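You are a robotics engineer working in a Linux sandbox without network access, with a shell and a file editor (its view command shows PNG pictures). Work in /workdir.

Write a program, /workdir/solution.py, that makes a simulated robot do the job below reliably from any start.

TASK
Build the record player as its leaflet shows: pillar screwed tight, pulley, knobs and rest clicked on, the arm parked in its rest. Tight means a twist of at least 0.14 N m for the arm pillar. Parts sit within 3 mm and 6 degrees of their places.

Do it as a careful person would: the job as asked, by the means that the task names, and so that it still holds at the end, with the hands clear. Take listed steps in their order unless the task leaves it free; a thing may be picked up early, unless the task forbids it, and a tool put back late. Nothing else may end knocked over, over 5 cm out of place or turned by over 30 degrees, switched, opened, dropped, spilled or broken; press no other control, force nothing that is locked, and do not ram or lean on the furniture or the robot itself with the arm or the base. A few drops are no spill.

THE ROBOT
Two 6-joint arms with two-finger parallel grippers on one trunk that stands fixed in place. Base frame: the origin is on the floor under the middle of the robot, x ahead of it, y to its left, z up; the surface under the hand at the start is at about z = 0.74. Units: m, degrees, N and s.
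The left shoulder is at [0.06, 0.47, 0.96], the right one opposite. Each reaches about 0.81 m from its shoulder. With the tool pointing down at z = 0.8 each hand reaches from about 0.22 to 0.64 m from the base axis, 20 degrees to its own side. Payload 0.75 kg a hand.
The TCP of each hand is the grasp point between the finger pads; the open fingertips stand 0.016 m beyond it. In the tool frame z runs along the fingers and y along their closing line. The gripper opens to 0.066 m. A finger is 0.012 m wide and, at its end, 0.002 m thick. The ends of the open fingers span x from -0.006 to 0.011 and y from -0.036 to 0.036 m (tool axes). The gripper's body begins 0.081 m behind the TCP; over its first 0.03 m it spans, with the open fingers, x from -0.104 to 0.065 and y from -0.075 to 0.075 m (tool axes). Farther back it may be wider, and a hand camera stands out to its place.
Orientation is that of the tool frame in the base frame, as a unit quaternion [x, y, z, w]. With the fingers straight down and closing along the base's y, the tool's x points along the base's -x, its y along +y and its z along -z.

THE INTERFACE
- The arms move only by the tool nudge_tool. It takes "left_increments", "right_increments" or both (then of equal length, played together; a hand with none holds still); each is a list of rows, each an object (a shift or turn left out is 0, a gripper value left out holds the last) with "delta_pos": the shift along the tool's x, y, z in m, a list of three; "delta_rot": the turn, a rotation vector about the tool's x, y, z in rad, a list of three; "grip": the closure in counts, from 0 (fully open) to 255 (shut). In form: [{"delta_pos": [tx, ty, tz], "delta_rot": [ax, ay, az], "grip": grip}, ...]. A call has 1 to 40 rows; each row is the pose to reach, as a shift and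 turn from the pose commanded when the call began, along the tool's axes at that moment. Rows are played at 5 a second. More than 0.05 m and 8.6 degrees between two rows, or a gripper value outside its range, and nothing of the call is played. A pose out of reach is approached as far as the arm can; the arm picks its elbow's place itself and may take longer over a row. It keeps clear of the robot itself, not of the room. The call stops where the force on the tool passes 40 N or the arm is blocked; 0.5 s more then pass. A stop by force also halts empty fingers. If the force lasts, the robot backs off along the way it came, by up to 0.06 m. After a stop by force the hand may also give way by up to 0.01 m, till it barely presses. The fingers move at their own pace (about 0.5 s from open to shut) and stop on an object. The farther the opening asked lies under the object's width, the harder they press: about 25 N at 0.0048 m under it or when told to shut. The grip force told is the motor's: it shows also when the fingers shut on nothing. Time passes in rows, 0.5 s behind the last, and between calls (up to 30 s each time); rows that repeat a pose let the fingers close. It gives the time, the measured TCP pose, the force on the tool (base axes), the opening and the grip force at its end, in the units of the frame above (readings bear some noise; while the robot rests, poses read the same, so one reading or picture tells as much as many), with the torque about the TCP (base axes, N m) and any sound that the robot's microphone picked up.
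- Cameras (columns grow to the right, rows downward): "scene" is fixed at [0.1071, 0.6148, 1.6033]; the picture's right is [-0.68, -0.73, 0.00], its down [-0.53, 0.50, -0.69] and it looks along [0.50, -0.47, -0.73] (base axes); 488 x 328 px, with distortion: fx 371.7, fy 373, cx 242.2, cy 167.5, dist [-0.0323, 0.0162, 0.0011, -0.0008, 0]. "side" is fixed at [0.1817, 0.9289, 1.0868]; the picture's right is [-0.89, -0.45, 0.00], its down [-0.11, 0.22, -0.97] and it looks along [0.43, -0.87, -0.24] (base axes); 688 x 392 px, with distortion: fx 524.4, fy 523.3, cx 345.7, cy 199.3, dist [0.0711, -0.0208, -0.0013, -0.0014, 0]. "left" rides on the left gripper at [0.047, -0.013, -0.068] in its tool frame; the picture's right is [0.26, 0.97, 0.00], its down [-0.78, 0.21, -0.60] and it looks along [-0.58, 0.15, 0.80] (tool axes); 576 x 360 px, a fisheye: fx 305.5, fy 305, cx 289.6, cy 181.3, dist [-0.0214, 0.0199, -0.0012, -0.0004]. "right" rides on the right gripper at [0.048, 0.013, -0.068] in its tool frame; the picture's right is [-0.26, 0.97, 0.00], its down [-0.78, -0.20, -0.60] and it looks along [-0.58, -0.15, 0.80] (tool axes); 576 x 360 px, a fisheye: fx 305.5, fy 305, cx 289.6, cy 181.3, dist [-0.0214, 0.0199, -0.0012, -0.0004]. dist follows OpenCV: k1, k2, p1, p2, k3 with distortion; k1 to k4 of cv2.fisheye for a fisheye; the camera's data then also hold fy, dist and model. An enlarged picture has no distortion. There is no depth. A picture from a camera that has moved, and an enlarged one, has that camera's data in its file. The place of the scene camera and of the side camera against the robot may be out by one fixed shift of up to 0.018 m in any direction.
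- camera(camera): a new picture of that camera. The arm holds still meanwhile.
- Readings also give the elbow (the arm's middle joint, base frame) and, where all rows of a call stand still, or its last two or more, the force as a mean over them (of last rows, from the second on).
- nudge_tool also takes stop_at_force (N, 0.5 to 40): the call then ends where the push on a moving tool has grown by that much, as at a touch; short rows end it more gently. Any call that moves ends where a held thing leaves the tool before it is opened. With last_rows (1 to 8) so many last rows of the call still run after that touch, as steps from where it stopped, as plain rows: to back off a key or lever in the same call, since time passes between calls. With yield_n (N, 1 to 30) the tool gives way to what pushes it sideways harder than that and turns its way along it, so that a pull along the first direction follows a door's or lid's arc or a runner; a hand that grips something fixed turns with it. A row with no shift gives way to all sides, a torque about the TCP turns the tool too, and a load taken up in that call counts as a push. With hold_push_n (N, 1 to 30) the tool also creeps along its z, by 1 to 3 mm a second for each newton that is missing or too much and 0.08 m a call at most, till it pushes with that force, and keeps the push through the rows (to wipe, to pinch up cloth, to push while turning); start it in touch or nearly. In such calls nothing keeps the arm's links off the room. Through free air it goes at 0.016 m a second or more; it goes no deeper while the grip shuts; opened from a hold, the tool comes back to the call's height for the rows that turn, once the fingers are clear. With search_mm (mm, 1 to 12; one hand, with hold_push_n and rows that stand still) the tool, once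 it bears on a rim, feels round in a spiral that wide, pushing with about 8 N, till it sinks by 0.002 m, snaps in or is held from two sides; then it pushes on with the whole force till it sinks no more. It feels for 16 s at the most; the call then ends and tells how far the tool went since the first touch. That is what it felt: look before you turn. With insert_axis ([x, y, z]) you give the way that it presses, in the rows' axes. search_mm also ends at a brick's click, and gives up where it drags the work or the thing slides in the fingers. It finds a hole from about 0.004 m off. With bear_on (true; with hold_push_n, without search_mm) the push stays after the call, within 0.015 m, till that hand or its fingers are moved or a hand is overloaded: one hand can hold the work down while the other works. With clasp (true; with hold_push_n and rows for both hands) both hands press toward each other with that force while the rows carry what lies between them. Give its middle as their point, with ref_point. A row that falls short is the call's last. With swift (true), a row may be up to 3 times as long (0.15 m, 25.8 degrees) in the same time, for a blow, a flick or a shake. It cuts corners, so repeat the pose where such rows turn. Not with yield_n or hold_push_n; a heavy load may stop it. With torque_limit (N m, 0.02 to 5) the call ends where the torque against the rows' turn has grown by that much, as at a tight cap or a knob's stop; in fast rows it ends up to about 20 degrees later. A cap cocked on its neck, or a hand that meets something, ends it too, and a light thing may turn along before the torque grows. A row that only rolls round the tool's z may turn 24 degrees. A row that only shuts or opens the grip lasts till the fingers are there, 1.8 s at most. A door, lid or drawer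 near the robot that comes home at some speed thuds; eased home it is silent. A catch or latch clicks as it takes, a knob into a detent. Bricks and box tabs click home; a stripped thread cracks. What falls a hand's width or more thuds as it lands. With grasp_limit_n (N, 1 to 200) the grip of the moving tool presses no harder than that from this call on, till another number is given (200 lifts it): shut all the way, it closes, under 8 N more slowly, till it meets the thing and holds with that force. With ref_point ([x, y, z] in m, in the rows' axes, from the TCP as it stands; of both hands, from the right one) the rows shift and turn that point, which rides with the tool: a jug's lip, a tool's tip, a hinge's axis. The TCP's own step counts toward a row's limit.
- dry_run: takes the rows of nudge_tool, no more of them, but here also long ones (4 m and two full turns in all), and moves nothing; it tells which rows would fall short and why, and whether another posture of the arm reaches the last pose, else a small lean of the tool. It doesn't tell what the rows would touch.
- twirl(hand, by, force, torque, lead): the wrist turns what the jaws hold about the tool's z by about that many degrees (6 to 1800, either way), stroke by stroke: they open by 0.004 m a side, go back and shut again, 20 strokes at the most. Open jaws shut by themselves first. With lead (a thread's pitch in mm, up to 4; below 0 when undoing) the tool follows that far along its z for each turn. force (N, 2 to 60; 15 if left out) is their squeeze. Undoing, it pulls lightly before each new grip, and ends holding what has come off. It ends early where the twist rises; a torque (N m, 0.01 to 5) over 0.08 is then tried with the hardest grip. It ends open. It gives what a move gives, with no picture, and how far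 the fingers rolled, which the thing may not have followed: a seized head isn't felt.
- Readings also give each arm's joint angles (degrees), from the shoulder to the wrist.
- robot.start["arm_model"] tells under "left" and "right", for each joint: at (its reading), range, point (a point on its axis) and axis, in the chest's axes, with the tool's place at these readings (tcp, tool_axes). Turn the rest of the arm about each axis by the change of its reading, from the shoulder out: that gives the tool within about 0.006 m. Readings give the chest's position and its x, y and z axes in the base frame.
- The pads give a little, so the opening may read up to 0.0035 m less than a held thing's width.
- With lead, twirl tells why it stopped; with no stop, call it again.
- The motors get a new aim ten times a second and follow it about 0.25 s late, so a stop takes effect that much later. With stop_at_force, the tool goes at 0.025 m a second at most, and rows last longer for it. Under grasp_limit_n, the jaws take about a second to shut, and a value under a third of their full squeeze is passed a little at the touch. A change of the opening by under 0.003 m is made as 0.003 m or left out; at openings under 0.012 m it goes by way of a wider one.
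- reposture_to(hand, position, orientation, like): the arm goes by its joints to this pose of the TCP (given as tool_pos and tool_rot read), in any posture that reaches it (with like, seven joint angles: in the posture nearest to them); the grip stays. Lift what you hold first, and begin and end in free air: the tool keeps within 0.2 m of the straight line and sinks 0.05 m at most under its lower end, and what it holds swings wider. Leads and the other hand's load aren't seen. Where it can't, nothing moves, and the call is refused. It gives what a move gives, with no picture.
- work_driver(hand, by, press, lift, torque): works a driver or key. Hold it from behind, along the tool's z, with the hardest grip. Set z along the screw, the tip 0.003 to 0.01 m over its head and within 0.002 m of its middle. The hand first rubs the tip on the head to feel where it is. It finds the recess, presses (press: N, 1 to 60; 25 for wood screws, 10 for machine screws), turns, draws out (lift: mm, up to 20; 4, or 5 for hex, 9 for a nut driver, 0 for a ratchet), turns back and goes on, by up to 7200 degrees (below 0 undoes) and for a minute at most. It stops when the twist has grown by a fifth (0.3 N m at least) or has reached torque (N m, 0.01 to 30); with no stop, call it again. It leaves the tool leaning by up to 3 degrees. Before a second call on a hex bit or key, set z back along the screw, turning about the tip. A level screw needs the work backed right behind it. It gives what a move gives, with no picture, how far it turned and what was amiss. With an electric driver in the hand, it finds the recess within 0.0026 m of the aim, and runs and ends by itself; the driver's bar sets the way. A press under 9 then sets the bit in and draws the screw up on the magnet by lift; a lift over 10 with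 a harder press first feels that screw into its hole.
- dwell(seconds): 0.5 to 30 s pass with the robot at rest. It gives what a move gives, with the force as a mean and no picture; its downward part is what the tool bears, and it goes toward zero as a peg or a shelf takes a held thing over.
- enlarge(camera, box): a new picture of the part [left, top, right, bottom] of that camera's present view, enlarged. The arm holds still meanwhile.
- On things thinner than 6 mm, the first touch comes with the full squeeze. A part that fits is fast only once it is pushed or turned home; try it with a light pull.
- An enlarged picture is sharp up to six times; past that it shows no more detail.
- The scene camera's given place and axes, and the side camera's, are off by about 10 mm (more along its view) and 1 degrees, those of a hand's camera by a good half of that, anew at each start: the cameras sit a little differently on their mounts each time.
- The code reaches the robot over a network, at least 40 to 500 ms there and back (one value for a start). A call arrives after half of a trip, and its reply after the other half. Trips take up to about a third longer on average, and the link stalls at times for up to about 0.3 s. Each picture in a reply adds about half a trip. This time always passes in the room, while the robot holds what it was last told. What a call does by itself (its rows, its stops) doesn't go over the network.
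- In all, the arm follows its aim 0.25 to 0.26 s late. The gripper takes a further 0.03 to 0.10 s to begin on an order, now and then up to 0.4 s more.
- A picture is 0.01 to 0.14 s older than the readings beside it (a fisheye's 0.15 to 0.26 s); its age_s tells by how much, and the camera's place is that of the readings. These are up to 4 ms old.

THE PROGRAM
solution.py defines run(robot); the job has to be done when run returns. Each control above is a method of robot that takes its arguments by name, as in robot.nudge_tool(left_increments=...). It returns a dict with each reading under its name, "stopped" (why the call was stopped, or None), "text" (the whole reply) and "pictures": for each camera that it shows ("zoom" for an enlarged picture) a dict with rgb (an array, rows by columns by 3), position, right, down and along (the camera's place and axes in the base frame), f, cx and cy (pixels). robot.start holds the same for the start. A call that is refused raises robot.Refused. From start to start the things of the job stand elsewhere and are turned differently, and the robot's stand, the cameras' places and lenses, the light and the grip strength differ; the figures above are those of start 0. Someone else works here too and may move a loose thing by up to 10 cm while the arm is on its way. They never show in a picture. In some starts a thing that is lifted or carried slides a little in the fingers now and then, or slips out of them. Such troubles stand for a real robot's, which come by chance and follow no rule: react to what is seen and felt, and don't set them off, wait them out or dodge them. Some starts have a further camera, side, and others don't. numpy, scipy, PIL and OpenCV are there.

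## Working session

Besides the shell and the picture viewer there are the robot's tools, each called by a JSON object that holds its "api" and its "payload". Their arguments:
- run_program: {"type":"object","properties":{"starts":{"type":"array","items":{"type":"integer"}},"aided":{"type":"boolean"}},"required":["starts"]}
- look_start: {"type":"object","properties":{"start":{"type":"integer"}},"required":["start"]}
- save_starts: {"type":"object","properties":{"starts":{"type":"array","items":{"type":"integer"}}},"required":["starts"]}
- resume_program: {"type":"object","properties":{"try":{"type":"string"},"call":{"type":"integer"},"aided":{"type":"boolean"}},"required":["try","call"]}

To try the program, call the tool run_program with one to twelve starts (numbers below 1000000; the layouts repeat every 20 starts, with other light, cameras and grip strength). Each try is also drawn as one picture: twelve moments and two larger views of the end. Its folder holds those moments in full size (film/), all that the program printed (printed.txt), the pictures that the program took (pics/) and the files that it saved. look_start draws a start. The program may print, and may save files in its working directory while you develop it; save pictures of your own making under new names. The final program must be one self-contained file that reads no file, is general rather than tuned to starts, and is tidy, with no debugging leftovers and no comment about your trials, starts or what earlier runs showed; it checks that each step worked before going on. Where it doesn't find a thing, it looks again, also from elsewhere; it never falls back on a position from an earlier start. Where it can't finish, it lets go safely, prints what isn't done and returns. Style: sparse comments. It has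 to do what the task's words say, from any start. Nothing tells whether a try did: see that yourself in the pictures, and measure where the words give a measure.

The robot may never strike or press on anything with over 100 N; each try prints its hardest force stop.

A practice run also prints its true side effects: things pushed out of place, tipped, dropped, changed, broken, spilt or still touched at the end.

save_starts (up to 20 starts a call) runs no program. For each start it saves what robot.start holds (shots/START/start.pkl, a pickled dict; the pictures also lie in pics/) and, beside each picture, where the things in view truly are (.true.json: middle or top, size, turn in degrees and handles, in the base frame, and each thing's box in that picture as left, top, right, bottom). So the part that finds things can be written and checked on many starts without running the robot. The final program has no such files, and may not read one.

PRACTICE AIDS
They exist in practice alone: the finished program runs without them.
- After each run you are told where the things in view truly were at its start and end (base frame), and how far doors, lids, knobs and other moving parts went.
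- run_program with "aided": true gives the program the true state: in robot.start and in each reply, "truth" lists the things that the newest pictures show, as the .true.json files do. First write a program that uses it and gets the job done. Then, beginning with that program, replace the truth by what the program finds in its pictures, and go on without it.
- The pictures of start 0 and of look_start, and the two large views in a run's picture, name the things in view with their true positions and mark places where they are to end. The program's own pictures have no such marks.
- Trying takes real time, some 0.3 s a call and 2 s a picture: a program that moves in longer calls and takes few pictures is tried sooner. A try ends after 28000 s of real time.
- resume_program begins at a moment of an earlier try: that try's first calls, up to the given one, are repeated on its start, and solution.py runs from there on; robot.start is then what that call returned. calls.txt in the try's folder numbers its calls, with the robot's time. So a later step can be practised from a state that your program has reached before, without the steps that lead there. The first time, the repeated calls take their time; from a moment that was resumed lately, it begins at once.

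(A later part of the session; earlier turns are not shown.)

```bash
cd /workdir && cat src/a_geom.py src/b_vision.py
```

```text
import collections
import copy
import itertools

import cv2
import numpy as np
from scipy.optimize import least_squares
from scipy.spatial import ConvexHull
from scipy.spatial.transform import Rotation

MM = 0.001
EX, EY, EZ = np.eye(3)
AXES = np.vstack([np.eye(3), -np.eye(3)])
inv = np.linalg.inv
norm = np.linalg.norm


def unit(v):
    v = np.asarray(v, float)
    return v / (norm(v, axis=-1, keepdims=True) + 1e-12)


def rot(vec):
    return cv2.Rodrigues(np.asarray(vec, float))[0]


def rotvec(R):
    return Rotation.from_matrix(R).as_rotvec()


def turn(axis, degrees):
    return rot(np.asarray(axis, float) * np.radians(degrees))


def frame(R=None, p=(0, 0, 0)):
    M = np.eye(4)
    if R is not None:
        M[:3, :3] = R
    M[:3, 3] = p
    return M


def apply(M, points):
    return np.asarray(points) @ M[:3, :3].T + M[:3, 3]


def shifted(M, d):
    return frame(M[:3, :3], M[:3, 3] + d)


def about(point, R):
    """The turn R about a point."""
    return frame(R, point - R @ point)


def angle(a, b):
    return np.degrees(np.arccos(np.clip(unit(a) @ unit(b), -1, 1)))


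def heading(v):
    return np.degrees(np.arctan2(v[1], v[0]))


def wrap(degrees):
    return (degrees + 180) % 360 - 180


def swing(a, b):
    """The shortest rotation that takes direction a to direction b."""
    return rot(unit(np.cross(a, b)) * np.radians(angle(a, b)))


def apart(A, B):
    """Distance in m and angle in degrees between two poses."""
    c = (np.trace(A[:3, :3].T @ B[:3, :3]) - 1) / 2
    return norm(A[:3, 3] - B[:3, 3]), np.degrees(np.arccos(np.clip(c, -1, 1)))


def step(M, x):
    """Pose M shifted by x[:3] and turned by x[3:], both along its own axes."""
    return M @ frame(rot(x[3:6]), x[:3])


def offset(A, B):
    """Pose B as a shift and turn from pose A, along A's axes."""
    D = inv(A) @ B
    return np.r_[D[:3, 3], rotvec(D[:3, :3])]
# Colours as seen from the board's green: log red/green, log blue/green, and their scatter.
HUES = {"green": (0, 0, 0.07), "wood": (0.42, -0.12, 0.07), "cream": (0.33, -0.01, 0.04), "grey": (0.26, 0.14, 0.07),
        "brown": (0.47, 0.08, 0.05), "red": (1.15, 0, 0.22), "brass": (0.45, -0.85, 0.22)}


class View:
    """A picture with its lens and the camera's pose."""

    def __init__(self, picture, pose=None):
        self.rgb = np.asarray(picture["rgb"])
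        self.focal = np.array([picture["f"], picture.get("fy", picture["f"])], float)
        self.centre = np.array([picture["cx"], picture["cy"]], float)
        self.model = picture.get("model")
        self.dist = np.array(picture.get("dist", [0] * 5), float)
        u, _, v = np.linalg.svd(np.array([picture[k] for k in ("right", "down", "along")], float).T)
        self.told = frame(u @ v, picture["position"])
        self.pose = self.told if pose is None else pose
        self.blockers, self.green = [], None
        self._tones, self._paints = {}, None

    def pixel(self, X):
        xy = X[..., :2]
        k = self.dist
        if self.model == "fisheye":
            r = norm(xy, axis=-1, keepdims=True) + 1e-12
            t = np.arctan2(r, X[..., 2:])
            xy = xy / r * t * np.polyval([k[3], k[2], k[1], k[0], 1], t * t)
        else:
            xy = xy / np.maximum(X[..., 2:], 1e-4)
            if self.model:
                r2 = np.minimum((xy * xy).sum(-1, keepdims=True), 2)
                xy = xy * (1 + r2 * (k[0] + r2 * k[1]))
        return xy * self.focal + self.centre

    def project(self, points):
        return self.pixel((np.asarray(points) - self.pose[:3, 3]) @ self.pose[:3, :3])

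    def ray(self, uv):
        """The line of sight through a pixel of a picture without distortion."""
        return self.pose[:3, :3] @ unit(np.r_[(uv - self.centre) / self.focal, 1])

    def inside(self, uv, margin=2):
        h, w = self.rgb.shape[:2]
        return (uv[..., 0] > margin) & (uv[..., 0] < w - 1 - margin) & (uv[..., 1] > margin) & (uv[..., 1] < h - 1 - margin)

    def tones(self, blur):
        if blur not in self._tones:
            r, g, b = cv2.split(np.log(cv2.GaussianBlur(self.rgb.astype(np.float32), (0, 0), 0.6) + 20))
            self._tones[blur] = cv2.GaussianBlur(np.dstack([0.5 * (r + g + b), 1.3 * (r - g), 1.3 * (b - g)]), (0, 0), np.sqrt(blur ** 2 - 0.36))
        return self._tones[blur]

    def grain(self, blur):
        """The direction of the edges near each pixel, as a vector at twice their angle."""
        if ("grain", blur) not in self._tones:
            gy, gx = np.gradient(self.tones(1.0), axis=(0, 1))
            xx, yy, xy = (gx * gx).sum(2), (gy * gy).sum(2), (gx * gy).sum(2)
            field = np.dstack([xx - yy, 2 * xy]) / (xx + yy + 0.04 ** 2)[..., None]
            self._tones["grain", blur] = cv2.GaussianBlur(field, (0, 0), blur) * np.hypot(1, blur / 1.6)
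        return self._tones["grain", blur]

    def hues(self):
        """For each pixel: the logs of red over green, of blue over green, and of green."""
        r, g, b = cv2.split(np.log(cv2.GaussianBlur(self.rgb.astype(np.float32), (0, 0), 1) + 4))
        return np.dstack([r - g, b - g, g])

    def paints(self):
        """For each paint, how much each pixel shows it (0 to 255); "open" is where nothing known is in the way."""
        if self._paints is None:
            hues = self.hues() - self.green.astype(np.float32)
            odds = {name: np.exp(-((hues[..., 0] - a) ** 2 + (hues[..., 1] - b) ** 2) / (2 * s * s)) / s for name, (a, b, s) in HUES.items()}
            total = sum(odds.values()) + 1e-3
            maps = {name: odd / total for name, odd in odds.items()}
            dark, glare = np.clip(-(hues[..., 2] + 0.15) / 0.4, 0, 1), np.clip((self.rgb[..., 0] - np.float32(205)) / 25, 0, 1)
            maps.update(cream=maps["cream"] + maps["grey"] * glare, black=maps["grey"] * dark, pale=maps["grey"] * (1 - dark), open=np.ones_like(dark))
            self._paints = {name: np.uint8(255 * m) for name, m in maps.items()}
            self.block(self.blockers)
        return self._paints

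    def block(self, blockers):
        """Note things (solid, pose, margin) that hide what lies behind them."""
        if blockers is not self.blockers:
            self.blockers = self.blockers + blockers
        if self._paints is not None:
            free = self._paints["open"].copy()
            for solid, pose, _ in blockers:
                corners = apply(inv(self.pose) @ pose, solid.corners)
                if solid.paint not in ("brown", "cream") and corners[:, 2].min() > -0.02:
                    outline = cv2.convexHull(self.pixel(np.vstack([corners, (corners + corners[::-1]) / 2])).clip(-9999, 9999).astype(np.int32))
                    cv2.fillConvexPoly(free, outline, 0)
                    cv2.polylines(free, [outline], True, 0, 3 if solid.paint else 13)
            self._paints = {name: m & free for name, m in self._paints.items()}

    def only(self, paint):
        """The same view with nothing but one paint in it."""
        view = copy.copy(self)
        view.rgb, view._tones = np.dstack([20 + self.paints()[paint] // 6] * 3), {}
        return view


def sample(image, uv, border=cv2.BORDER_REPLICATE):
    flat = uv.reshape(len(uv), -1, 2).astype(np.float32)
    out = cv2.remap(image, flat[..., 0], flat[..., 1], cv2.INTER_LINEAR, borderMode=border)
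    return out.reshape(uv.shape[:-1] + image.shape[2:])


class Solid:
    """A convex body."""

    def __init__(self, corners, paint=None):
        hull = ConvexHull(corners)
        self.corners = np.asarray(corners)[hull.vertices]
        self.planes = hull.equations[np.unique(np.round(hull.equations, 5), axis=0, return_index=True)[1]]
        self.paint = paint

    def hides(self, eye, points, grow=-0.12 * MM):
        n, d = self.planes[:, :3], self.planes[:, 3] - grow
        start, slope = n @ eye + d, (points - eye) @ n.T
        t = -start / np.where(np.abs(slope) < 1e-12, 1e-12, slope)
        enter = np.where(slope < 0, t, 0).max(1)
        return np.maximum(enter, 0) < np.where(slope >= 0, t, 1).min(1).clip(max=1)

    def gap(self, points):
        return (points @ self.planes[:, :3].T + self.planes[:, 3]).max(-1)


class Shape:
    """A rigid thing as convex solids and the edges that show on it; built in mm."""

    def __init__(self, pitch=1.5):
        self.pitch = pitch
        self.solids, self.limbs = [], []
        self.points, self.tangents = np.zeros((0, 3)), np.zeros((0, 3))
        self.facing = np.zeros((0, 3))

    def _edge(self, points, tangents, at, facing=(0, 0, 0)):
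        at = np.eye(4) if at is None else at
        self.points = np.vstack([self.points, apply(at, points) * MM])
        self.tangents = np.vstack([self.tangents, tangents @ at[:3, :3].T])
        self.facing = np.vstack([self.facing, np.broadcast_to(facing, points.shape) @ at[:3, :3].T])

    def line(self, a, b, at=None, pitch=None, facing=(0, 0, 0)):
        a, b = np.array(a, float), np.array(b, float)
        n = max(2, int(norm(b - a) / (pitch or self.pitch) + 0.37))
        t = (np.arange(n)[:, None] + 0.5) / n
        self._edge(a + t * (b - a), np.tile(unit(b - a), (n, 1)), at, facing)

    def outline(self, corners, at=None, pitch=None):
        for a, b in zip(corners, np.roll(corners, 1, 0)):
            self.line(a, b, at, pitch)

    def ring(self, r, z, at=None, facing=0, pitch=None):
        n = max(14, int(2 * np.pi * r / (pitch or self.pitch)))
        a = (np.arange(n) + 0.5) * 2 * np.pi / n
        c, s = np.cos(a), np.sin(a)
        self._edge(np.c_[r * c, r * s, z + 0 * a], np.c_[-s, c, 0 * a], at, (0, 0, facing))

    def lathe(self, profile, paint, at=None, rings=None, pitch=None):
        """A convex body of revolution through the (radius, height) points."""
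        at = np.eye(4) if at is None else at
        a = np.arange(24) * np.pi / 12
        self.solids.append(Solid(apply(at, np.vstack([np.c_[r * np.cos(a), r * np.sin(a), z + 0 * a] for r, z in profile])) * MM, paint))
        for i in range(len(profile)) if rings is None else rings:
            self.ring(*profile[i], at, pitch=pitch)
        for (r0, z0), (r1, z1) in zip(profile, profile[1:]):
            n = int(abs(z1 - z0) / (pitch or self.pitch) + 0.37)
            if n > 1:
                t = (np.arange(n) + 0.5) / n
                self.limbs.append((frame(at[:3, :3], at[:3, 3] * MM), (r0 + t * (r1 - r0)) * MM, (z0 + t * (z1 - z0)) * MM))

    def block(self, x, y, z, paint, at=None, edges=True, pitch=None):
        corners = np.array(list(itertools.product(x, y, z)), float)
        self.solids.append(Solid(apply(np.eye(4) if at is None else at, corners) * MM, paint))
        for i, j in itertools.combinations(range(8), 2):
            if edges and i ^ j in (1, 2, 4):
                self.line(corners[i], corners[j], at, pitch)

    def add(self, other, pose):
        """Join another shape, placed at a pose in m."""
        R = pose[:3, :3]
        self.points = np.vstack([self.points, apply(pose, other.points)])
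        self.tangents = np.vstack([self.tangents, other.tangents @ R.T])
        self.facing = np.vstack([self.facing, other.facing @ R.T])
        self.solids += [Solid(apply(pose, s.corners), s.paint) for s in other.solids]
        self.limbs += [(pose @ at, r, z) for at, r, z in other.limbs]
        return self

    def around(self, point, radius):
        """The same thing with only its edges near a point."""
        s, keep = copy.copy(self), norm(self.points - point, axis=1) < radius
        s.points, s.tangents, s.facing = self.points[keep], self.tangents[keep], self.facing[keep]
        s.limbs = [(at, r[k], z[k]) for at, r, z in self.limbs for k in [norm(apply(at, np.outer(z, EZ)) - point, axis=1) < radius]]
        return s

    @property
    def corners(self):
        return np.vstack([s.corners for s in self.solids])

    def edges(self, eye):
        """Edge samples and their tangents for an eye at this place, and which of them face it."""
        points, tangents = [self.points], [self.tangents]
        for at, r, z in self.limbs:
            e = (eye - at[:3, 3]) @ at[:3, :3]
            half = np.arccos(np.clip(r / (np.hypot(e[0], e[1]) + 1e-9), 0, 1))
            for a in (np.arctan2(e[1], e[0]) + half, np.arctan2(e[1], e[0]) - half):
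                points.append(apply(at, np.c_[r * np.cos(a), r * np.sin(a), z]))
                tangents.append(np.where(half[:, None] > 0, at[:3, 2], 0))
        points = np.vstack(points)
        front = np.ones(len(points), bool)
        front[:len(self.points)] = ((eye - self.points) * self.facing).sum(1) >= 0
        return points, np.vstack(tangents), front


def visible_edges(view, shape, pose):
    """Indices, places, pixels and picture normals of the edge samples that show in a view."""
    to_camera = inv(view.pose) @ pose
    eye = inv(to_camera)[:3, 3]
    points, tangents, front = shape.edges(eye)
    X = apply(to_camera, points)
    uv = view.pixel(X)
    keep = np.flatnonzero(front & view.inside(uv, 3) & (X[:, 2] > 0.01) & (norm(np.cross(unit(points - eye), tangents), axis=1) > 0.15))
    for solid in shape.solids:
        keep = keep[~solid.hides(eye, points[keep])]
    for solid, place, grow in view.blockers:
        to_solid = inv(place) @ pose
        keep = keep[~solid.hides(apply(to_solid, eye), apply(to_solid, points[keep]), grow)]
    along = unit(view.pixel(apply(to_camera, points[keep] + 1e-5 * tangents[keep])) - uv[keep])
    return keep, points[keep], uv[keep], np.c_[-along[:, 1], along[:, 0]]


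def find_edges(view, uv, normals, reach, first=False):
    """For each sample, the offset along its normal to the likeliest (or first) picture edge, and that edge's strength."""
    stride = max(0.5, reach / 12)
    offsets = np.arange(-reach * 1.6, reach * 1.6 + 1e-6, stride)
    image = view.tones(0.8 if reach < 9 else 1.6 if reach < 20 else 3.0)
    sideways = np.c_[normals[:, 1], -normals[:, 0]][:, None] * max(1.5, reach / 6)
    spots = uv[:, None] + offsets[None, :, None] * normals[:, None]
    slope = np.gradient(sum(sample(image, spots + k * sideways) for k in (-1, 0, 1)) / 3, axis=1)
    strength = norm(slope, axis=2) / stride * (1 if reach < 9 else 1.5 if reach < 20 else 2.4)
    a, b, c = strength[:, :-2], strength[:, 1:-1], strength[:, 2:]
    merit = ((b >= a) & (b > c)) * b ** 2 / (b ** 2 + 0.05 ** 2)
    merit *= np.exp(-5 * (np.cumsum(merit ** 2, axis=1) - merit ** 2) if first else -(offsets[1:-1] / reach) ** 2)
    rows, best = np.arange(len(uv)), merit.argmax(1)
    a, b, c = a[rows, best], b[rows, best], c[rows, best]
    fine = np.clip(0.5 * (a - c) / np.minimum(a - 2 * b + c, -1e-9), -0.5, 0.5)
    return offsets[1:-1][best] + fine * stride, (merit.max(1) > 0) * b ** 2 / (b ** 2 + 0.035 ** 2)


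def edge_jacobian(view, pose, points, uv, normals):
    to_camera = inv(view.pose) @ pose
    X = apply(to_camera, points)
    shift = np.stack([((view.pixel(X + 1e-6 * axis) - uv) * normals).sum(1) / 1e-6 for axis in to_camera[:3, :3].T], 1)
    return np.c_[shift, np.cross(points, shift)]


def scan(view, shape, pose, shifts, blur):
    """How well the shape's edges lie on the picture's, for each of many shifts of its pose."""
    _, points, _, n = visible_edges(view, shape, pose)
    if len(points) < 8:
        return np.zeros(len(shifts))
    every = max(1, len(points) // 90)
    points, n = points[::every], n[::every]
    found = sample(view.grain(blur), view.project(apply(pose, points)[None] + shifts[:, None]), cv2.BORDER_CONSTANT)
    return (found * np.c_[n[:, 0] ** 2 - n[:, 1] ** 2, 2 * n[:, 0] * n[:, 1]]).sum(2).mean(1)


def grid(reach, pitch, axes=(EX, EY)):
    ticks = np.arange(-round(reach / pitch), round(reach / pitch) + 1) * pitch
    return np.array(list(itertools.product(ticks, repeat=len(axes)))) @ np.array(axes)


def refine(views, shape, pose, reaches=(9, 6, 4, 3, 2), doubt=(0.05, 20), first=False, anchor=None):
    """Fit a shape's edges to the pictures', straying from the anchor by about doubt (m, degrees). Gives the pose and the share of edges met.
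    Each of several pictures may slip a little, as the arm's readings are not exact."""
    anchor, slips = pose if anchor is None else anchor, np.zeros((len(views), 2))
    scales = np.array([view.focal[0] / norm(pose[:3, 3] - view.pose[:3, 3]) for view in views])
    prior = np.r_[np.broadcast_to(doubt[0], 3), np.radians(np.broadcast_to(doubt[1], 3)), np.repeat(scales, 2) * (0.6 * MM if len(views) > 1 else 1e-6)] ** -2.0
    for reach in reaches:
        found = []
        for k, view in enumerate(views):
            _, points, uv, normals = visible_edges(view, shape, pose)
            if len(points):
                grain = 0.1 * MM * view.focal[0] / norm(apply(pose, points) - view.pose[:3, 3], axis=1)
                worth = min(1, 40 / len(points)) / (grain ** 2 + (0.25 * reach) ** 2)
                J = np.c_[edge_jacobian(view, pose, points, uv, normals), np.kron(np.eye(len(views))[k], normals)]
                found.append((*find_edges(view, uv + slips[k], normals, reach, first), worth, J))
        if not found:
            return pose, 0.0
        offsets, strength, worth, J = (np.concatenate(x) for x in zip(*found))
        x, pull = np.zeros(len(prior)), prior * np.r_[offset(pose, anchor), -slips.ravel()]
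        for _ in range(5):
            weights = strength * worth / (1 + ((offsets - J @ x) / (0.35 * reach)) ** 2) ** 2
            x = np.linalg.solve(J.T @ (J * weights[:, None]) + np.diag(prior), J.T @ (weights * offsets) + pull)
        pose, slips = step(pose, x), slips + x[6:].reshape(-1, 2)
    return pose, float(np.mean(strength * np.exp(-((offsets - J @ x) / max(1, reach / 2)) ** 2 / 2)))


def search(view, shape, pose, doubt):
    """The pose shifted across the line of sight to where the shape shows best."""
    ray = pose[:3, 3] - view.pose[:3, 3]
    across = swing(view.pose[:3, 2], ray) @ view.pose[:3, :2]
    pixel = norm(ray) / view.focal[0]
    blur = 3 if doubt / pixel < 70 else 6
    shifts = grid(doubt, blur * pixel, across.T)
    score = scan(view, shape, pose, shifts, blur) * (1 - 0.15 * (norm(shifts, axis=1) / doubt) ** 2)
    return shifted(pose, shifts[score.argmax()])


def crossing(views, points, fallback, doubt):
    """The point nearest the lines of sight to these points, kept within about a doubt of the fallback."""
    across = [np.eye(3) - np.outer(ray, ray) for ray in (unit(p - view.pose[:3, 3]) for view, p in zip(views, points))]
    weight = (0.3 * MM / doubt) ** 2
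    return np.linalg.solve(sum(across) + weight * np.eye(3), sum(Q @ p for Q, p in zip(across, points)) + weight * fallback)


def settle(views, shape, pose, doubt, degrees):
    """Fit a shape that is within 2 or 3 mm of its place. Gives the pose and the share of edges met."""
    pixel = np.mean([norm(pose[:3, 3] - view.pose[:3, 3]) / view.focal[0] for view in views])
    return refine(views, shape, pose, np.clip(np.array((2.6, 2.2, 1.8, 1.4, 1.1, 0.9, 0.7)) * MM / pixel, (5, 4.5, 4, 3, 3, 2.5, 2), 14), (doubt, degrees))


def track(views, shape, pose, point, doubt, degrees):
    """Find a shape again in close pictures, within a doubt of where a point of it is expected."""
    expected = apply(pose, point)
    seen = [apply(settle([view], shape, search(view, shape, pose, doubt), 0.002, degrees)[0], point) for view in views]
    fits = [settle(views, shape, start, doubt / 3, degrees) for start in (pose, shifted(pose, crossing(views, seen, expected, doubt / 3) - expected))]
    return max(fits, key=lambda fit: fit[1] - 0.05 * (norm(apply(fit[0], point) - expected) / doubt) ** 2)


def on_level(eye, points, level):
    """Where the lines of sight through these points meet a level."""
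    return eye + (points - eye) * (level - eye[2]) / (points[..., 2:] - eye[2])


def chart(view, paints, centre, half, cell):
    """The paints of a picture, laid on a level square round a point."""
    x, y = np.meshgrid(*[np.arange(-half, half + 1) * cell] * 2)
    uv = view.project(centre + np.dstack([x, y, 0 * x]))
    return {paint: sample(view.paints()[paint], uv, cv2.BORDER_CONSTANT) / np.float32(255) for paint in paints}


def match(view, shape, poses, centre, reach):
    """Slide each pose of a shape levelly to where its paints lie best on the picture's. Gives the overlaps and the shifts."""
    eye, corners = view.pose[:3, 3], shape.corners
    extent = np.abs(on_level(eye, corners @ np.swapaxes(poses[:, :3, :3], 1, 2) + poses[:, None, :3, 3], centre[2]) - centre).max()
    cell = np.sqrt(extent * 0.04 * MM)
    half, slide = int(extent / cell) + 5, int(reach / cell)
    own = list({solid.paint for solid in shape.solids})
    maps = chart(view, {"open", "grey", "red", "brass", *own}, centre, half + slide, cell)
    busy = np.dstack([maps["open"], np.minimum(sum(maps[paint] for paint in maps if paint != "open"), 1)])
    scores, shifts = [], []
    for pose in poses:
        label = np.zeros((2 * half + 1,) * 2, np.uint8)
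        for points, paint in sorted(((apply(pose, s.corners), s.paint) for s in shape.solids), key=lambda s: s[0][:, 2].mean() - 0.15 * norm(s[0].mean(0) - eye)):
            cells = (on_level(eye, points, centre[2]) - centre)[:, :2] / cell + half
            cv2.fillConvexPoly(label, cv2.convexHull(np.round(cells * 16).astype(np.int32)), own.index(paint) + 1, cv2.LINE_8, 4)
        inside = (label > 0).astype(np.float32)
        ring = cv2.dilate(inside, np.ones((9, 9))) - inside
        common = sum(cv2.matchTemplate(maps[paint], np.float32(label == k + 1), cv2.TM_CCORR) for k, paint in enumerate(own))
        overlap = 1.15 * common / (cv2.matchTemplate(busy, np.dstack([inside, ring]), cv2.TM_CCORR) + 0.15 * inside.sum())
        row, column = np.unravel_index(overlap.argmax(), overlap.shape)
        scores.append(overlap[row, column])
        shifts.append((cell * (column - slide), cell * (row - slide), 0))
    return np.array(scores), np.array(shifts)
```

```bash
cd /workdir && cat src/e_room.py src/f_calib.py src/g_parts.py
```

```text
TABLE, BOARD_TOP, PLATE = 0.74, 0.75, 0.792
PLINTH, BOARD = plinth_shape(), board_shape()
STAND = box_shape((-100, 200), (-650, 650), (700, 885))
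LEAFLET = box_shape((-520, -90), (195, 360), (-10, 260))


class Trouble(Exception):
    """A step did not go as it should."""


class Lost(Trouble):
    """A thing is not where it was."""

    def __init__(self, thing):
        super().__init__(f"the {thing.part.name} is no longer there")
        self.thing = thing


def ensure(stopped):
    if stopped:
        raise Trouble(stopped)


class Relief:
    """The height of everything on the table, as a map."""
    CELL, LOW, SIZE = 1.0 * MM, np.array([0.05, -0.8]), (950, 1600)

    def __init__(self, placed):
        self.height = np.full(self.SIZE, TABLE, np.float32)
        for shape, pose in placed:
            for solid in shape.solids:
                self.lay(solid, pose)
        self._grown = {}

    def lay(self, solid, pose):
        corners = apply(pose, solid.corners)
        cells = (corners[:, :2] - self.LOW) / self.CELL
        low, high = (np.clip(c, 0, self.SIZE).astype(int) for c in (cells.min(0), cells.max(0) + 2))
        x, y = (self.LOW[k] + np.arange(low[k], high[k]) * self.CELL for k in (0, 1))
        top, bottom = np.full((len(x), len(y)), 9.0), np.zeros((len(x), len(y)))
        for plane in solid.planes @ inv(pose):
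            z = -(plane[0] * x[:, None] + plane[1] * y + plane[3]) / (plane[2] if abs(plane[2]) > 1e-6 else 1e-6)
            if plane[2] > -1e-6:
                top = np.minimum(top, z)
            else:
                bottom = np.maximum(bottom, z)
        patch = self.height[low[0]:high[0], low[1]:high[1]]
        patch[:] = np.maximum(patch, np.where(top >= bottom, top, 0))

    def under(self, points, radius=0.0):
        """The greatest height within a radius of each point."""
        k = 2 * round(radius / self.CELL) + 1
        if k not in self._grown:
            self._grown[k] = cv2.dilate(self.height, cv2.getStructuringElement(cv2.MORPH_ELLIPSE if k < 12 else cv2.MORPH_RECT, (k, k)))
        cells = np.clip(np.round((np.asarray(points)[..., :2] - self.LOW) / self.CELL).astype(int), 0, np.array(self.SIZE) - 1)
        return self._grown[k][cells[..., 0], cells[..., 1]]

    def clearance(self, poses, cloud, radius=0.0):
        points = cloud @ np.swapaxes(poses[..., :3, :3], -1, -2) + poses[..., None, :3, 3]
        return (points[..., 2] - self.under(points, radius)).min(-1)

    def hides(self, points, eyes):
        """Whether something stands between points just over the ground and eyes."""
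        lines = points[..., None, :] + unit(eyes - points)[..., None, :] * np.arange(0.012, 0.12, 0.005)[:, None]
        return (lines[..., 2] < self.under(lines, 3 * MM)).any(-1)

    def meets(self, eye, ray, above):
        """The place on the ground where a line of sight comes down to some height above it."""
        line = eye + ray * np.arange(0.05, 0.8, 0.002)[:, None]
        point = line[np.argmax(line[:, 2] < self.under(line) + above)]
        return np.r_[point[:2], self.under(point)]

    def crowding(self, poses, opening):
        """A cost for how near the hand comes to anything at these poses; infinite where it would touch."""
        fine, coarse = self.clearance(poses, finger_cloud(opening), 2 * MM), self.clearance(poses, body_cloud(opening), 9 * MM)
        return np.where((fine > MM) & (coarse > 4 * MM), np.maximum(0, 1 - coarse / 0.02) + np.maximum(0, 1 - fine / 0.003), np.inf)


def lowest(poses, cloud):
    return (poses[..., 2, :3] @ cloud.T).min(-1) + poses[..., 2, 3]


def raised(arm, pose, cloud, level):
    """The pose lifted until the cloud is above a level, and drawn in as far as the arm's reach asks."""
    pose = shifted(pose, EZ * max(0, level - lowest(pose, cloud)))
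    wrist = pose[:3, 3] - HAND * pose[:3, 2] - arm.shoulder
    out = norm(wrist[:2]) - np.sqrt(0.597 ** 2 - wrist[2] ** 2)
    return shifted(pose, -max(0, out) * unit(wrist * (1, 1, 0)))


def route(arm, goal, cloud, relief, floor):
    """Commands that go up, across and down to a pose, no higher than it takes."""
    for level in np.arange(floor, 0.96, 0.02):
        top, above = (arm.as_read(raised(arm, pose, cloud, level)) for pose in (arm.aim, goal))
        across = [top] + [raised(arm, M, cloud, level - 0.005) for M in arm.sweep(top, above)]
        if relief.clearance(np.array([arm.true(M) for M in across]), cloud, 0.02).min() > 0.022:
            break
    commands = [arm.command]
    for command in across + [arm.as_read(goal)]:
        if max(np.divide(apart(commands[-1], command), (0.5 * MM, 0.2))) > 1:
            commands += straight(commands[-1], command, 0.035, 8)
    return commands[1:] + commands[-1:] * 2


def viewpoints(arm, point, distance, tilts=range(-10, 50, 10), yaws=range(-135, 136, 15)):
    """Tool poses that show a point above the fingertips, with the tilt and yaw of each."""
    tilt, yaw = np.array(list(itertools.product(tilts, yaws)), float).T
    mount = arm.mount
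    ray = mount[:3, :3] @ unit((0, -0.27, 1))
    poses = np.tile(np.eye(4), (len(tilt), 1, 1))
    poses[:, :3, :3] = spin(2, heading(point - arm.shoulder)) @ spin(1, -tilt) @ spin(2, yaw) @ DOWN
    poses[:, :3, 3] = point - poses[:, :3, :3] @ (mount[:3, 3] + distance * ray)
    return poses, tilt, yaw
PLATE_RIM, PLATE_SLAB = rim(122, 92, 8), box_shape((-122, 122), (-92, 92), (-1.5, 0), "cream")
BOARD_RIM, BOARD_SLAB = rim(430, 165, 8), box_shape((-430, 430), (-165, 165), (-1, 0), "green")


def board_green(views):
    """The board's colour as a camera sees it: that of the greenest quarter of the table's middle."""
    points = (0.55, 0, BOARD_TOP) + grid(1, 0.05) * (0.14, 0.4, 0)
    hues = np.vstack([sample(view.hues(), uv[None])[0, view.inside(uv)] for view in views for uv in [view.project(points)]])
    return np.median(hues[hues[:, 0] <= np.percentile(hues[:, 0], 15)], axis=0)


def spot(view, shape, guess, reach, degrees):
    """The pose of a large, level thing by its paints, within a reach and a turn of a guess."""
    for yaws, slide in ((np.arange(-degrees, degrees + 1, 5), reach), (np.arange(-4, 5), 0.04)):
        poses = np.array([guess @ frame(turn(EZ, yaw)) for yaw in yaws])
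        scores, shifts = match(view, shape, poses, guess[:3, 3], slide)
        guess = shifted(poses[scores.argmax()], shifts[scores.argmax()])
    return guess


def fit_plinth(view, shape, guess, reach, degrees):
    """The plinth's pose in one picture of a hand, and the share of its edges met."""
    guess, plate, fits = spot(view, PLATE_SLAB, guess, reach, degrees), view.only("cream"), []
    for farther in (0, -0.07, 0.07):
        pose = spot(view, PLATE_SLAB, shifted(guess, farther * (guess[:3, 3] - view.pose[:3, 3])), 0.04, 0)
        pose = refine([plate], PLATE_RIM, pose, (45, 30, 20, 14, 9, 6), (0.02, 4))[0]
        pose = refine([view], PLATE_RIM, pose, (6, 5, 4), (0.004, 1.5), first=True)[0]
        for way in (pose, pose @ frame(turn(EZ, 180))) if degrees >= 90 else (pose,):
            fits.append(refine([view], shape, way, (5, 4, 3, 3, 2, 2, 1.5), (0.004, 1.5)))
    pose, met = max(fits, key=lambda fit: fit[1])
    return pose, met * min(1, len(visible_edges(view, PLATE_RIM, pose)[0]) / 45) * (angle(pose[:3, 2], EZ) < 12)


def fit_fingers(arm, views):
    """The camera's seat on the hand, from where the open fingers show."""
    shape, own = finger_edges(FULL_OPENING), [copy.copy(view) for view in views]
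    for view in own:
        view.pose, view.blockers = arm.mount, []
    shifts = grid(0.024, 0.0016, (EX, EY, EZ))
    pose = frame(None, shifts[sum(scan(view, shape, np.eye(4), shifts, 3) for view in own[:3]).argmax()])
    pose, met = refine(own, shape, pose, (6, 4, 3, 2, 2, 1.5), (0.01, 0.8))
    return offset(step(arm.mount, -arm.seat_error), inv(pose) @ arm.mount), met


def fit_board(views, guess, plinth):
    """The board's pose from the pictures of the hands."""
    level = ((0.03, 0.03, 1e-4), (0.01, 0.01, 2))
    for view in views:
        view.block([(solid, plinth, 3 * MM) for solid in PLINTH.solids[:2]])
    pose = refine([view.only("green") for view in views], BOARD_RIM, guess, (90, 60, 40, 25, 15, 9), level)[0]
    return refine(views, BOARD_RIM, pose, (6, 4, 3), level)[0]


def solve_offsets(sightings, plinth, seats):
    """Adjust the arms' joint offsets and camera seats, and the plinth's pose, until all sightings of it agree."""
    def misfit(x):
        own, pose = dict(zip(seats, x[6:].reshape(-1, 12))), step(plinth, x[:6])
        errors = [np.r_[pose[2, 3] - PLATE, pose[:2, 2]] / (0.002, 0.015, 0.015)]
        for arm, y in own.items():
            errors += [y[:6] / (0.5, 0.5, 0.5, 2.5, 2.5, 2.5), (y[6:] - seats[arm]) / np.repeat((0.5 * MM, 0.004), 3)]
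        for arm, view, seen in sightings:
            camera = step(arm.correction(view.read, own[arm][:6]) @ view.told, own[arm][6:])
            e = offset(camera @ seen, pose) / np.repeat((0.3 * MM, 0.002), 3)
            errors.append(e / (1 + (e / 3) ** 2) ** 0.25)
        return np.concatenate(errors)

    x = least_squares(misfit, np.concatenate([np.zeros(6)] + [np.r_[arm.offsets, arm.seat_error] for arm in seats]), x_scale="jac", max_nfev=25).x
    for arm, y in zip(seats, x[6:].reshape(-1, 12)):
        arm.offsets, arm.seat_error = y[:6], y[6:]
    return step(plinth, x[:6])
def pinches(point, closing, width, bite=4, tip=TIP, cost=0.0, pitch=7.5):
    """Grasps (tool pose in the part's frame, width, cost) on a point, from all round a closing line; in mm."""
    grasps = []
    for side, degrees in itertools.product((1, -1), np.arange(0, 360, pitch)):
        z = turn(closing, degrees) @ (EY if abs(closing[2]) > 1e-6 else -EZ)
        R = np.c_[np.cross(side * closing, z), side * closing, z]
        grasps.append((frame(R, (np.array(point) + bite * z) * MM - R @ tip), width * MM, cost))
    return grasps


def spins(count):
    return np.array([frame(turn(EZ, 360 * i / count)) for i in range(count)])


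LEAD = 2.4 * MM
UPRIGHT, ON_SIDE, ON_FLANK, UPSIDE_DOWN = np.eye(3), turn(EX, 90), turn(EY, 90), turn(EX, 180)


class Part:
    """A kind of part: its shape, the ways it lies and is held, and how it goes onto its host."""

    def __init__(self, name, shape, paint, grasps, folds, lays, seats, depth, way=-EZ, host=None, clicks=False):
        self.name, self.shape, self.paint, self.spins, self.host, self.clicks = name, shape, paint, spins(folds), host, clicks
        self.seats = [frame(seat[:3, :3], seat[:3, 3] * MM) for seat in seats]
        self.depth, self.way, self.round, self.twins = depth * MM, way, folds > 2, []
        self.cloud = np.vstack([shape.corners, shape.edges(EX)[0][::9]])
        self.middle = (self.cloud.min(0) + self.cloud.max(0)) / 2
        self.radius = norm(self.cloud - self.middle, axis=1).max()
        self.lays = [self.lying(R) for R in lays]
        leans = [turn(EX, 20), turn(EX, 40)] if self.round and len(lays) > 1 else []
        self.attitudes = np.array([spun @ self.lying(R) for R in [*lays, *leans]
                                   for spun in spins(1 if self.round and abs(R[2, 2]) > 0.99 else 60 if self.radius > 0.05 else 24)])
        self.grasps, self.widths, self.costs = (np.array(x) for x in zip(*[g for g in grasps if self.allows(*g[:2])]))

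    def lying(self, R):
        return frame(R, -R @ self.middle * (1, 1, 0) - (self.cloud @ R[2]).min() * EZ)

    def allows(self, grasp, width):
        """Whether the hand keeps clear of the part but for the two pads."""
        fingers = apply(grasp, (finger_cloud(width)[:, None] + grid(2 * MM, 2 * MM, (EX, EZ))[1::2]).reshape(-1, 3))
        return min(solid.gap(fingers).min() for solid in self.shape.solids) > -0.3 * MM and apply(inv(grasp), self.cloud)[:, 2].min() > -0.06

    def turned(self, A, B):
        """The angle between two poses of the part, its symmetry aside."""
        return angle(A[:3, 2], B[:3, 2]) if self.round else min(apart(A, B @ spun)[1] for spun in self.spins)


def rest_grasps():
    return [g for closing in (EX, EY) for z, bite, cost in ((26, 4, 0), (26, 1, 0.3), (13, 2.5, 0.5)) for g in pinches((0, 0, z), closing, 13.5, bite, cost=cost)]


def tone_arm_grasps():
    hub = [g for h in (0, -20, 20) for g in pinches((0, 0, 10), turn(EZ, h) @ EX, 22, cost=abs(h) / 60)]
    return hub + [g for h in range(0, 180, 15) for g in pinches((0, -25, 9.2), turn(EY, h) @ EX, 8, 3, cost=0.8, pitch=10)]


def head_grasps():
    return pinches((0, -16, 0), EX, 17.8) + pinches((0, -16, 0), EY, 32, cost=0.3) + pinches((0, -16, -2), EZ, 18, cost=0.6)


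PULLEY = Part("pulley", pulley_shape(), "brass", pinches((0, 0, 8), EX, 13.8), 24, (UPRIGHT, ON_SIDE), [at(*MOTOR, 2.8)], 9.5, clicks=True)
IDLER = Part("idler wheel", idler_shape(), "red", pinches((0, 0, 6.5), EX, 35.5, 3), 24, (UPRIGHT, ON_SIDE), [at(*IDLER_PIN, 4)], 12.3)
KNOB = Part("knob", knob_shape(), "brass", pinches((0, 0, 9), EX, 22), 24, (UPRIGHT, ON_SIDE, UPSIDE_DOWN),
            [at(*shaft, 0.9) for shaft in KNOB_SHAFTS], 9.7, clicks=True)
PLATTER = Part("platter", platter_shape(), "brown", pinches((0, 0, 30), EX, 38.2), 24, (UPRIGHT,), [at(*BEARING, 3)], 13.3)
PILLAR = Part("pillar", pillar_shape(), "black", pinches((0, 0, 25), EX, 22.1, 6, TIP * EZ) + pinches((0, 0, 26), EX, 22.1, 3, cost=0.4), 24,
              (UPRIGHT, turn(EX, 98), UPSIDE_DOWN), [at(*STUD, 0)], 10.2)
REST = Part("arm rest", rest_shape(), "black", rest_grasps(), 2, (UPRIGHT, ON_SIDE, ON_FLANK, UPSIDE_DOWN), [at(*PEG, 0)], 8, clicks=True)
TONE_ARM = Part("tone arm", tone_arm_shape(), "pale", tone_arm_grasps(), 1, (turn(EX, 4) @ ON_FLANK, turn(EX, 4) @ ON_FLANK.T, turn(EX, 9), turn(EX, 3) @ turn(EY, 180)),
                [at(*STUD, 32)], 12.2)
WEIGHT = Part("balance weight", weight_shape(), "brass", pinches((0, 0, 9), EX, 23.3), 24, (UPRIGHT, ON_SIDE), [shifted(ALONG_Y, (0, 11, 9.2))], 28.6, -EY, TONE_ARM)
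HEAD = Part("pickup head", head_shape(), "red", head_grasps(), 1, (UPRIGHT, ON_SIDE, ON_SIDE.T, ON_FLANK, ON_FLANK.T, UPSIDE_DOWN),
            [at(0, -106.4, 9.2)], 13, EY, TONE_ARM)
PARTS = [PULLEY, IDLER, KNOB, PLATTER, PILLAR, REST, TONE_ARM, WEIGHT, HEAD]
STEPS = [(part, seat) for part in PARTS for seat in part.seats]
REVERSIBLE = (PULLEY, IDLER, WEIGHT)
TONE_ARM.twins = [about(9.2 * MM * EZ, turn(EY, a)) for a in range(30, 360, 30)]
REST.twins = [about(REST.middle, turn(EZ, a) @ R) for a in (0, 90) for R in (UPRIGHT, UPSIDE_DOWN)][1:]


def likeness(views, part, pose, doubt=0.003, degrees=8):
    """The pose fitted from a near guess, and how well its edges and paints then agree with the pictures (0 to 1)."""
    pose, met = settle(views, part.shape, pose, doubt, degrees)
    return pose, (met + np.mean([match(view, part.shape, pose[None], apply(pose, part.middle), 2 * MM)[0][0] for view in views])) / 2


def polish(views, part, pose, score):
    """Try poses near a fit, and look-alike ones, for a better one."""
    tilt = min(18, 0.3 / part.radius)
    jolts = [frame(None, 2.5 * MM * d) for d in AXES] + [about(part.middle, turn(d, tilt)) for d in AXES if not (part.round and d[2])]
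    for _ in range(4):
        best = max((likeness(views, part, pose @ jolt) for jolt in jolts + part.twins), key=lambda fit: fit[1])
        if best[1] < score + 0.004:
            break
        pose, score = best
    return pose, score


def identify(views, part, place, reach, tries=6):
    """The pose of a part that lies somewhere within reach of a place on the ground, and its likeness."""
    poses = frame(None, place) @ part.attitudes
    middles = poses[:, :3, :3] @ part.middle + poses[:, :3, 3]
    centre = np.r_[place[:2], np.median(middles[:, 2])]
    scores, shifts = (np.array(x) for x in zip(*[match(view, part.shape, poses, centre, reach) for view in views]))
    taken, fits = [], [(poses[0], 0.0)]
    for k in np.argsort(-scores.sum(0)):
        if len(taken) == tries or scores[:, k].mean() < max(0.25, 0.75 * scores.mean(0).max()):
            break
        if all(part.turned(poses[k], other) > 22 for other in taken):
            taken.append(poses[k])
            seen = middles[k] + shifts[:, k]
            pose = shifted(poses[k], crossing(views, seen, seen.mean(0), 0.003) - middles[k])
            fits.append(likeness(views, part, settle(views, part.shape, pose, 0.003, 8)[0]))
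    return max(fits, key=lambda fit: fit[1])
```

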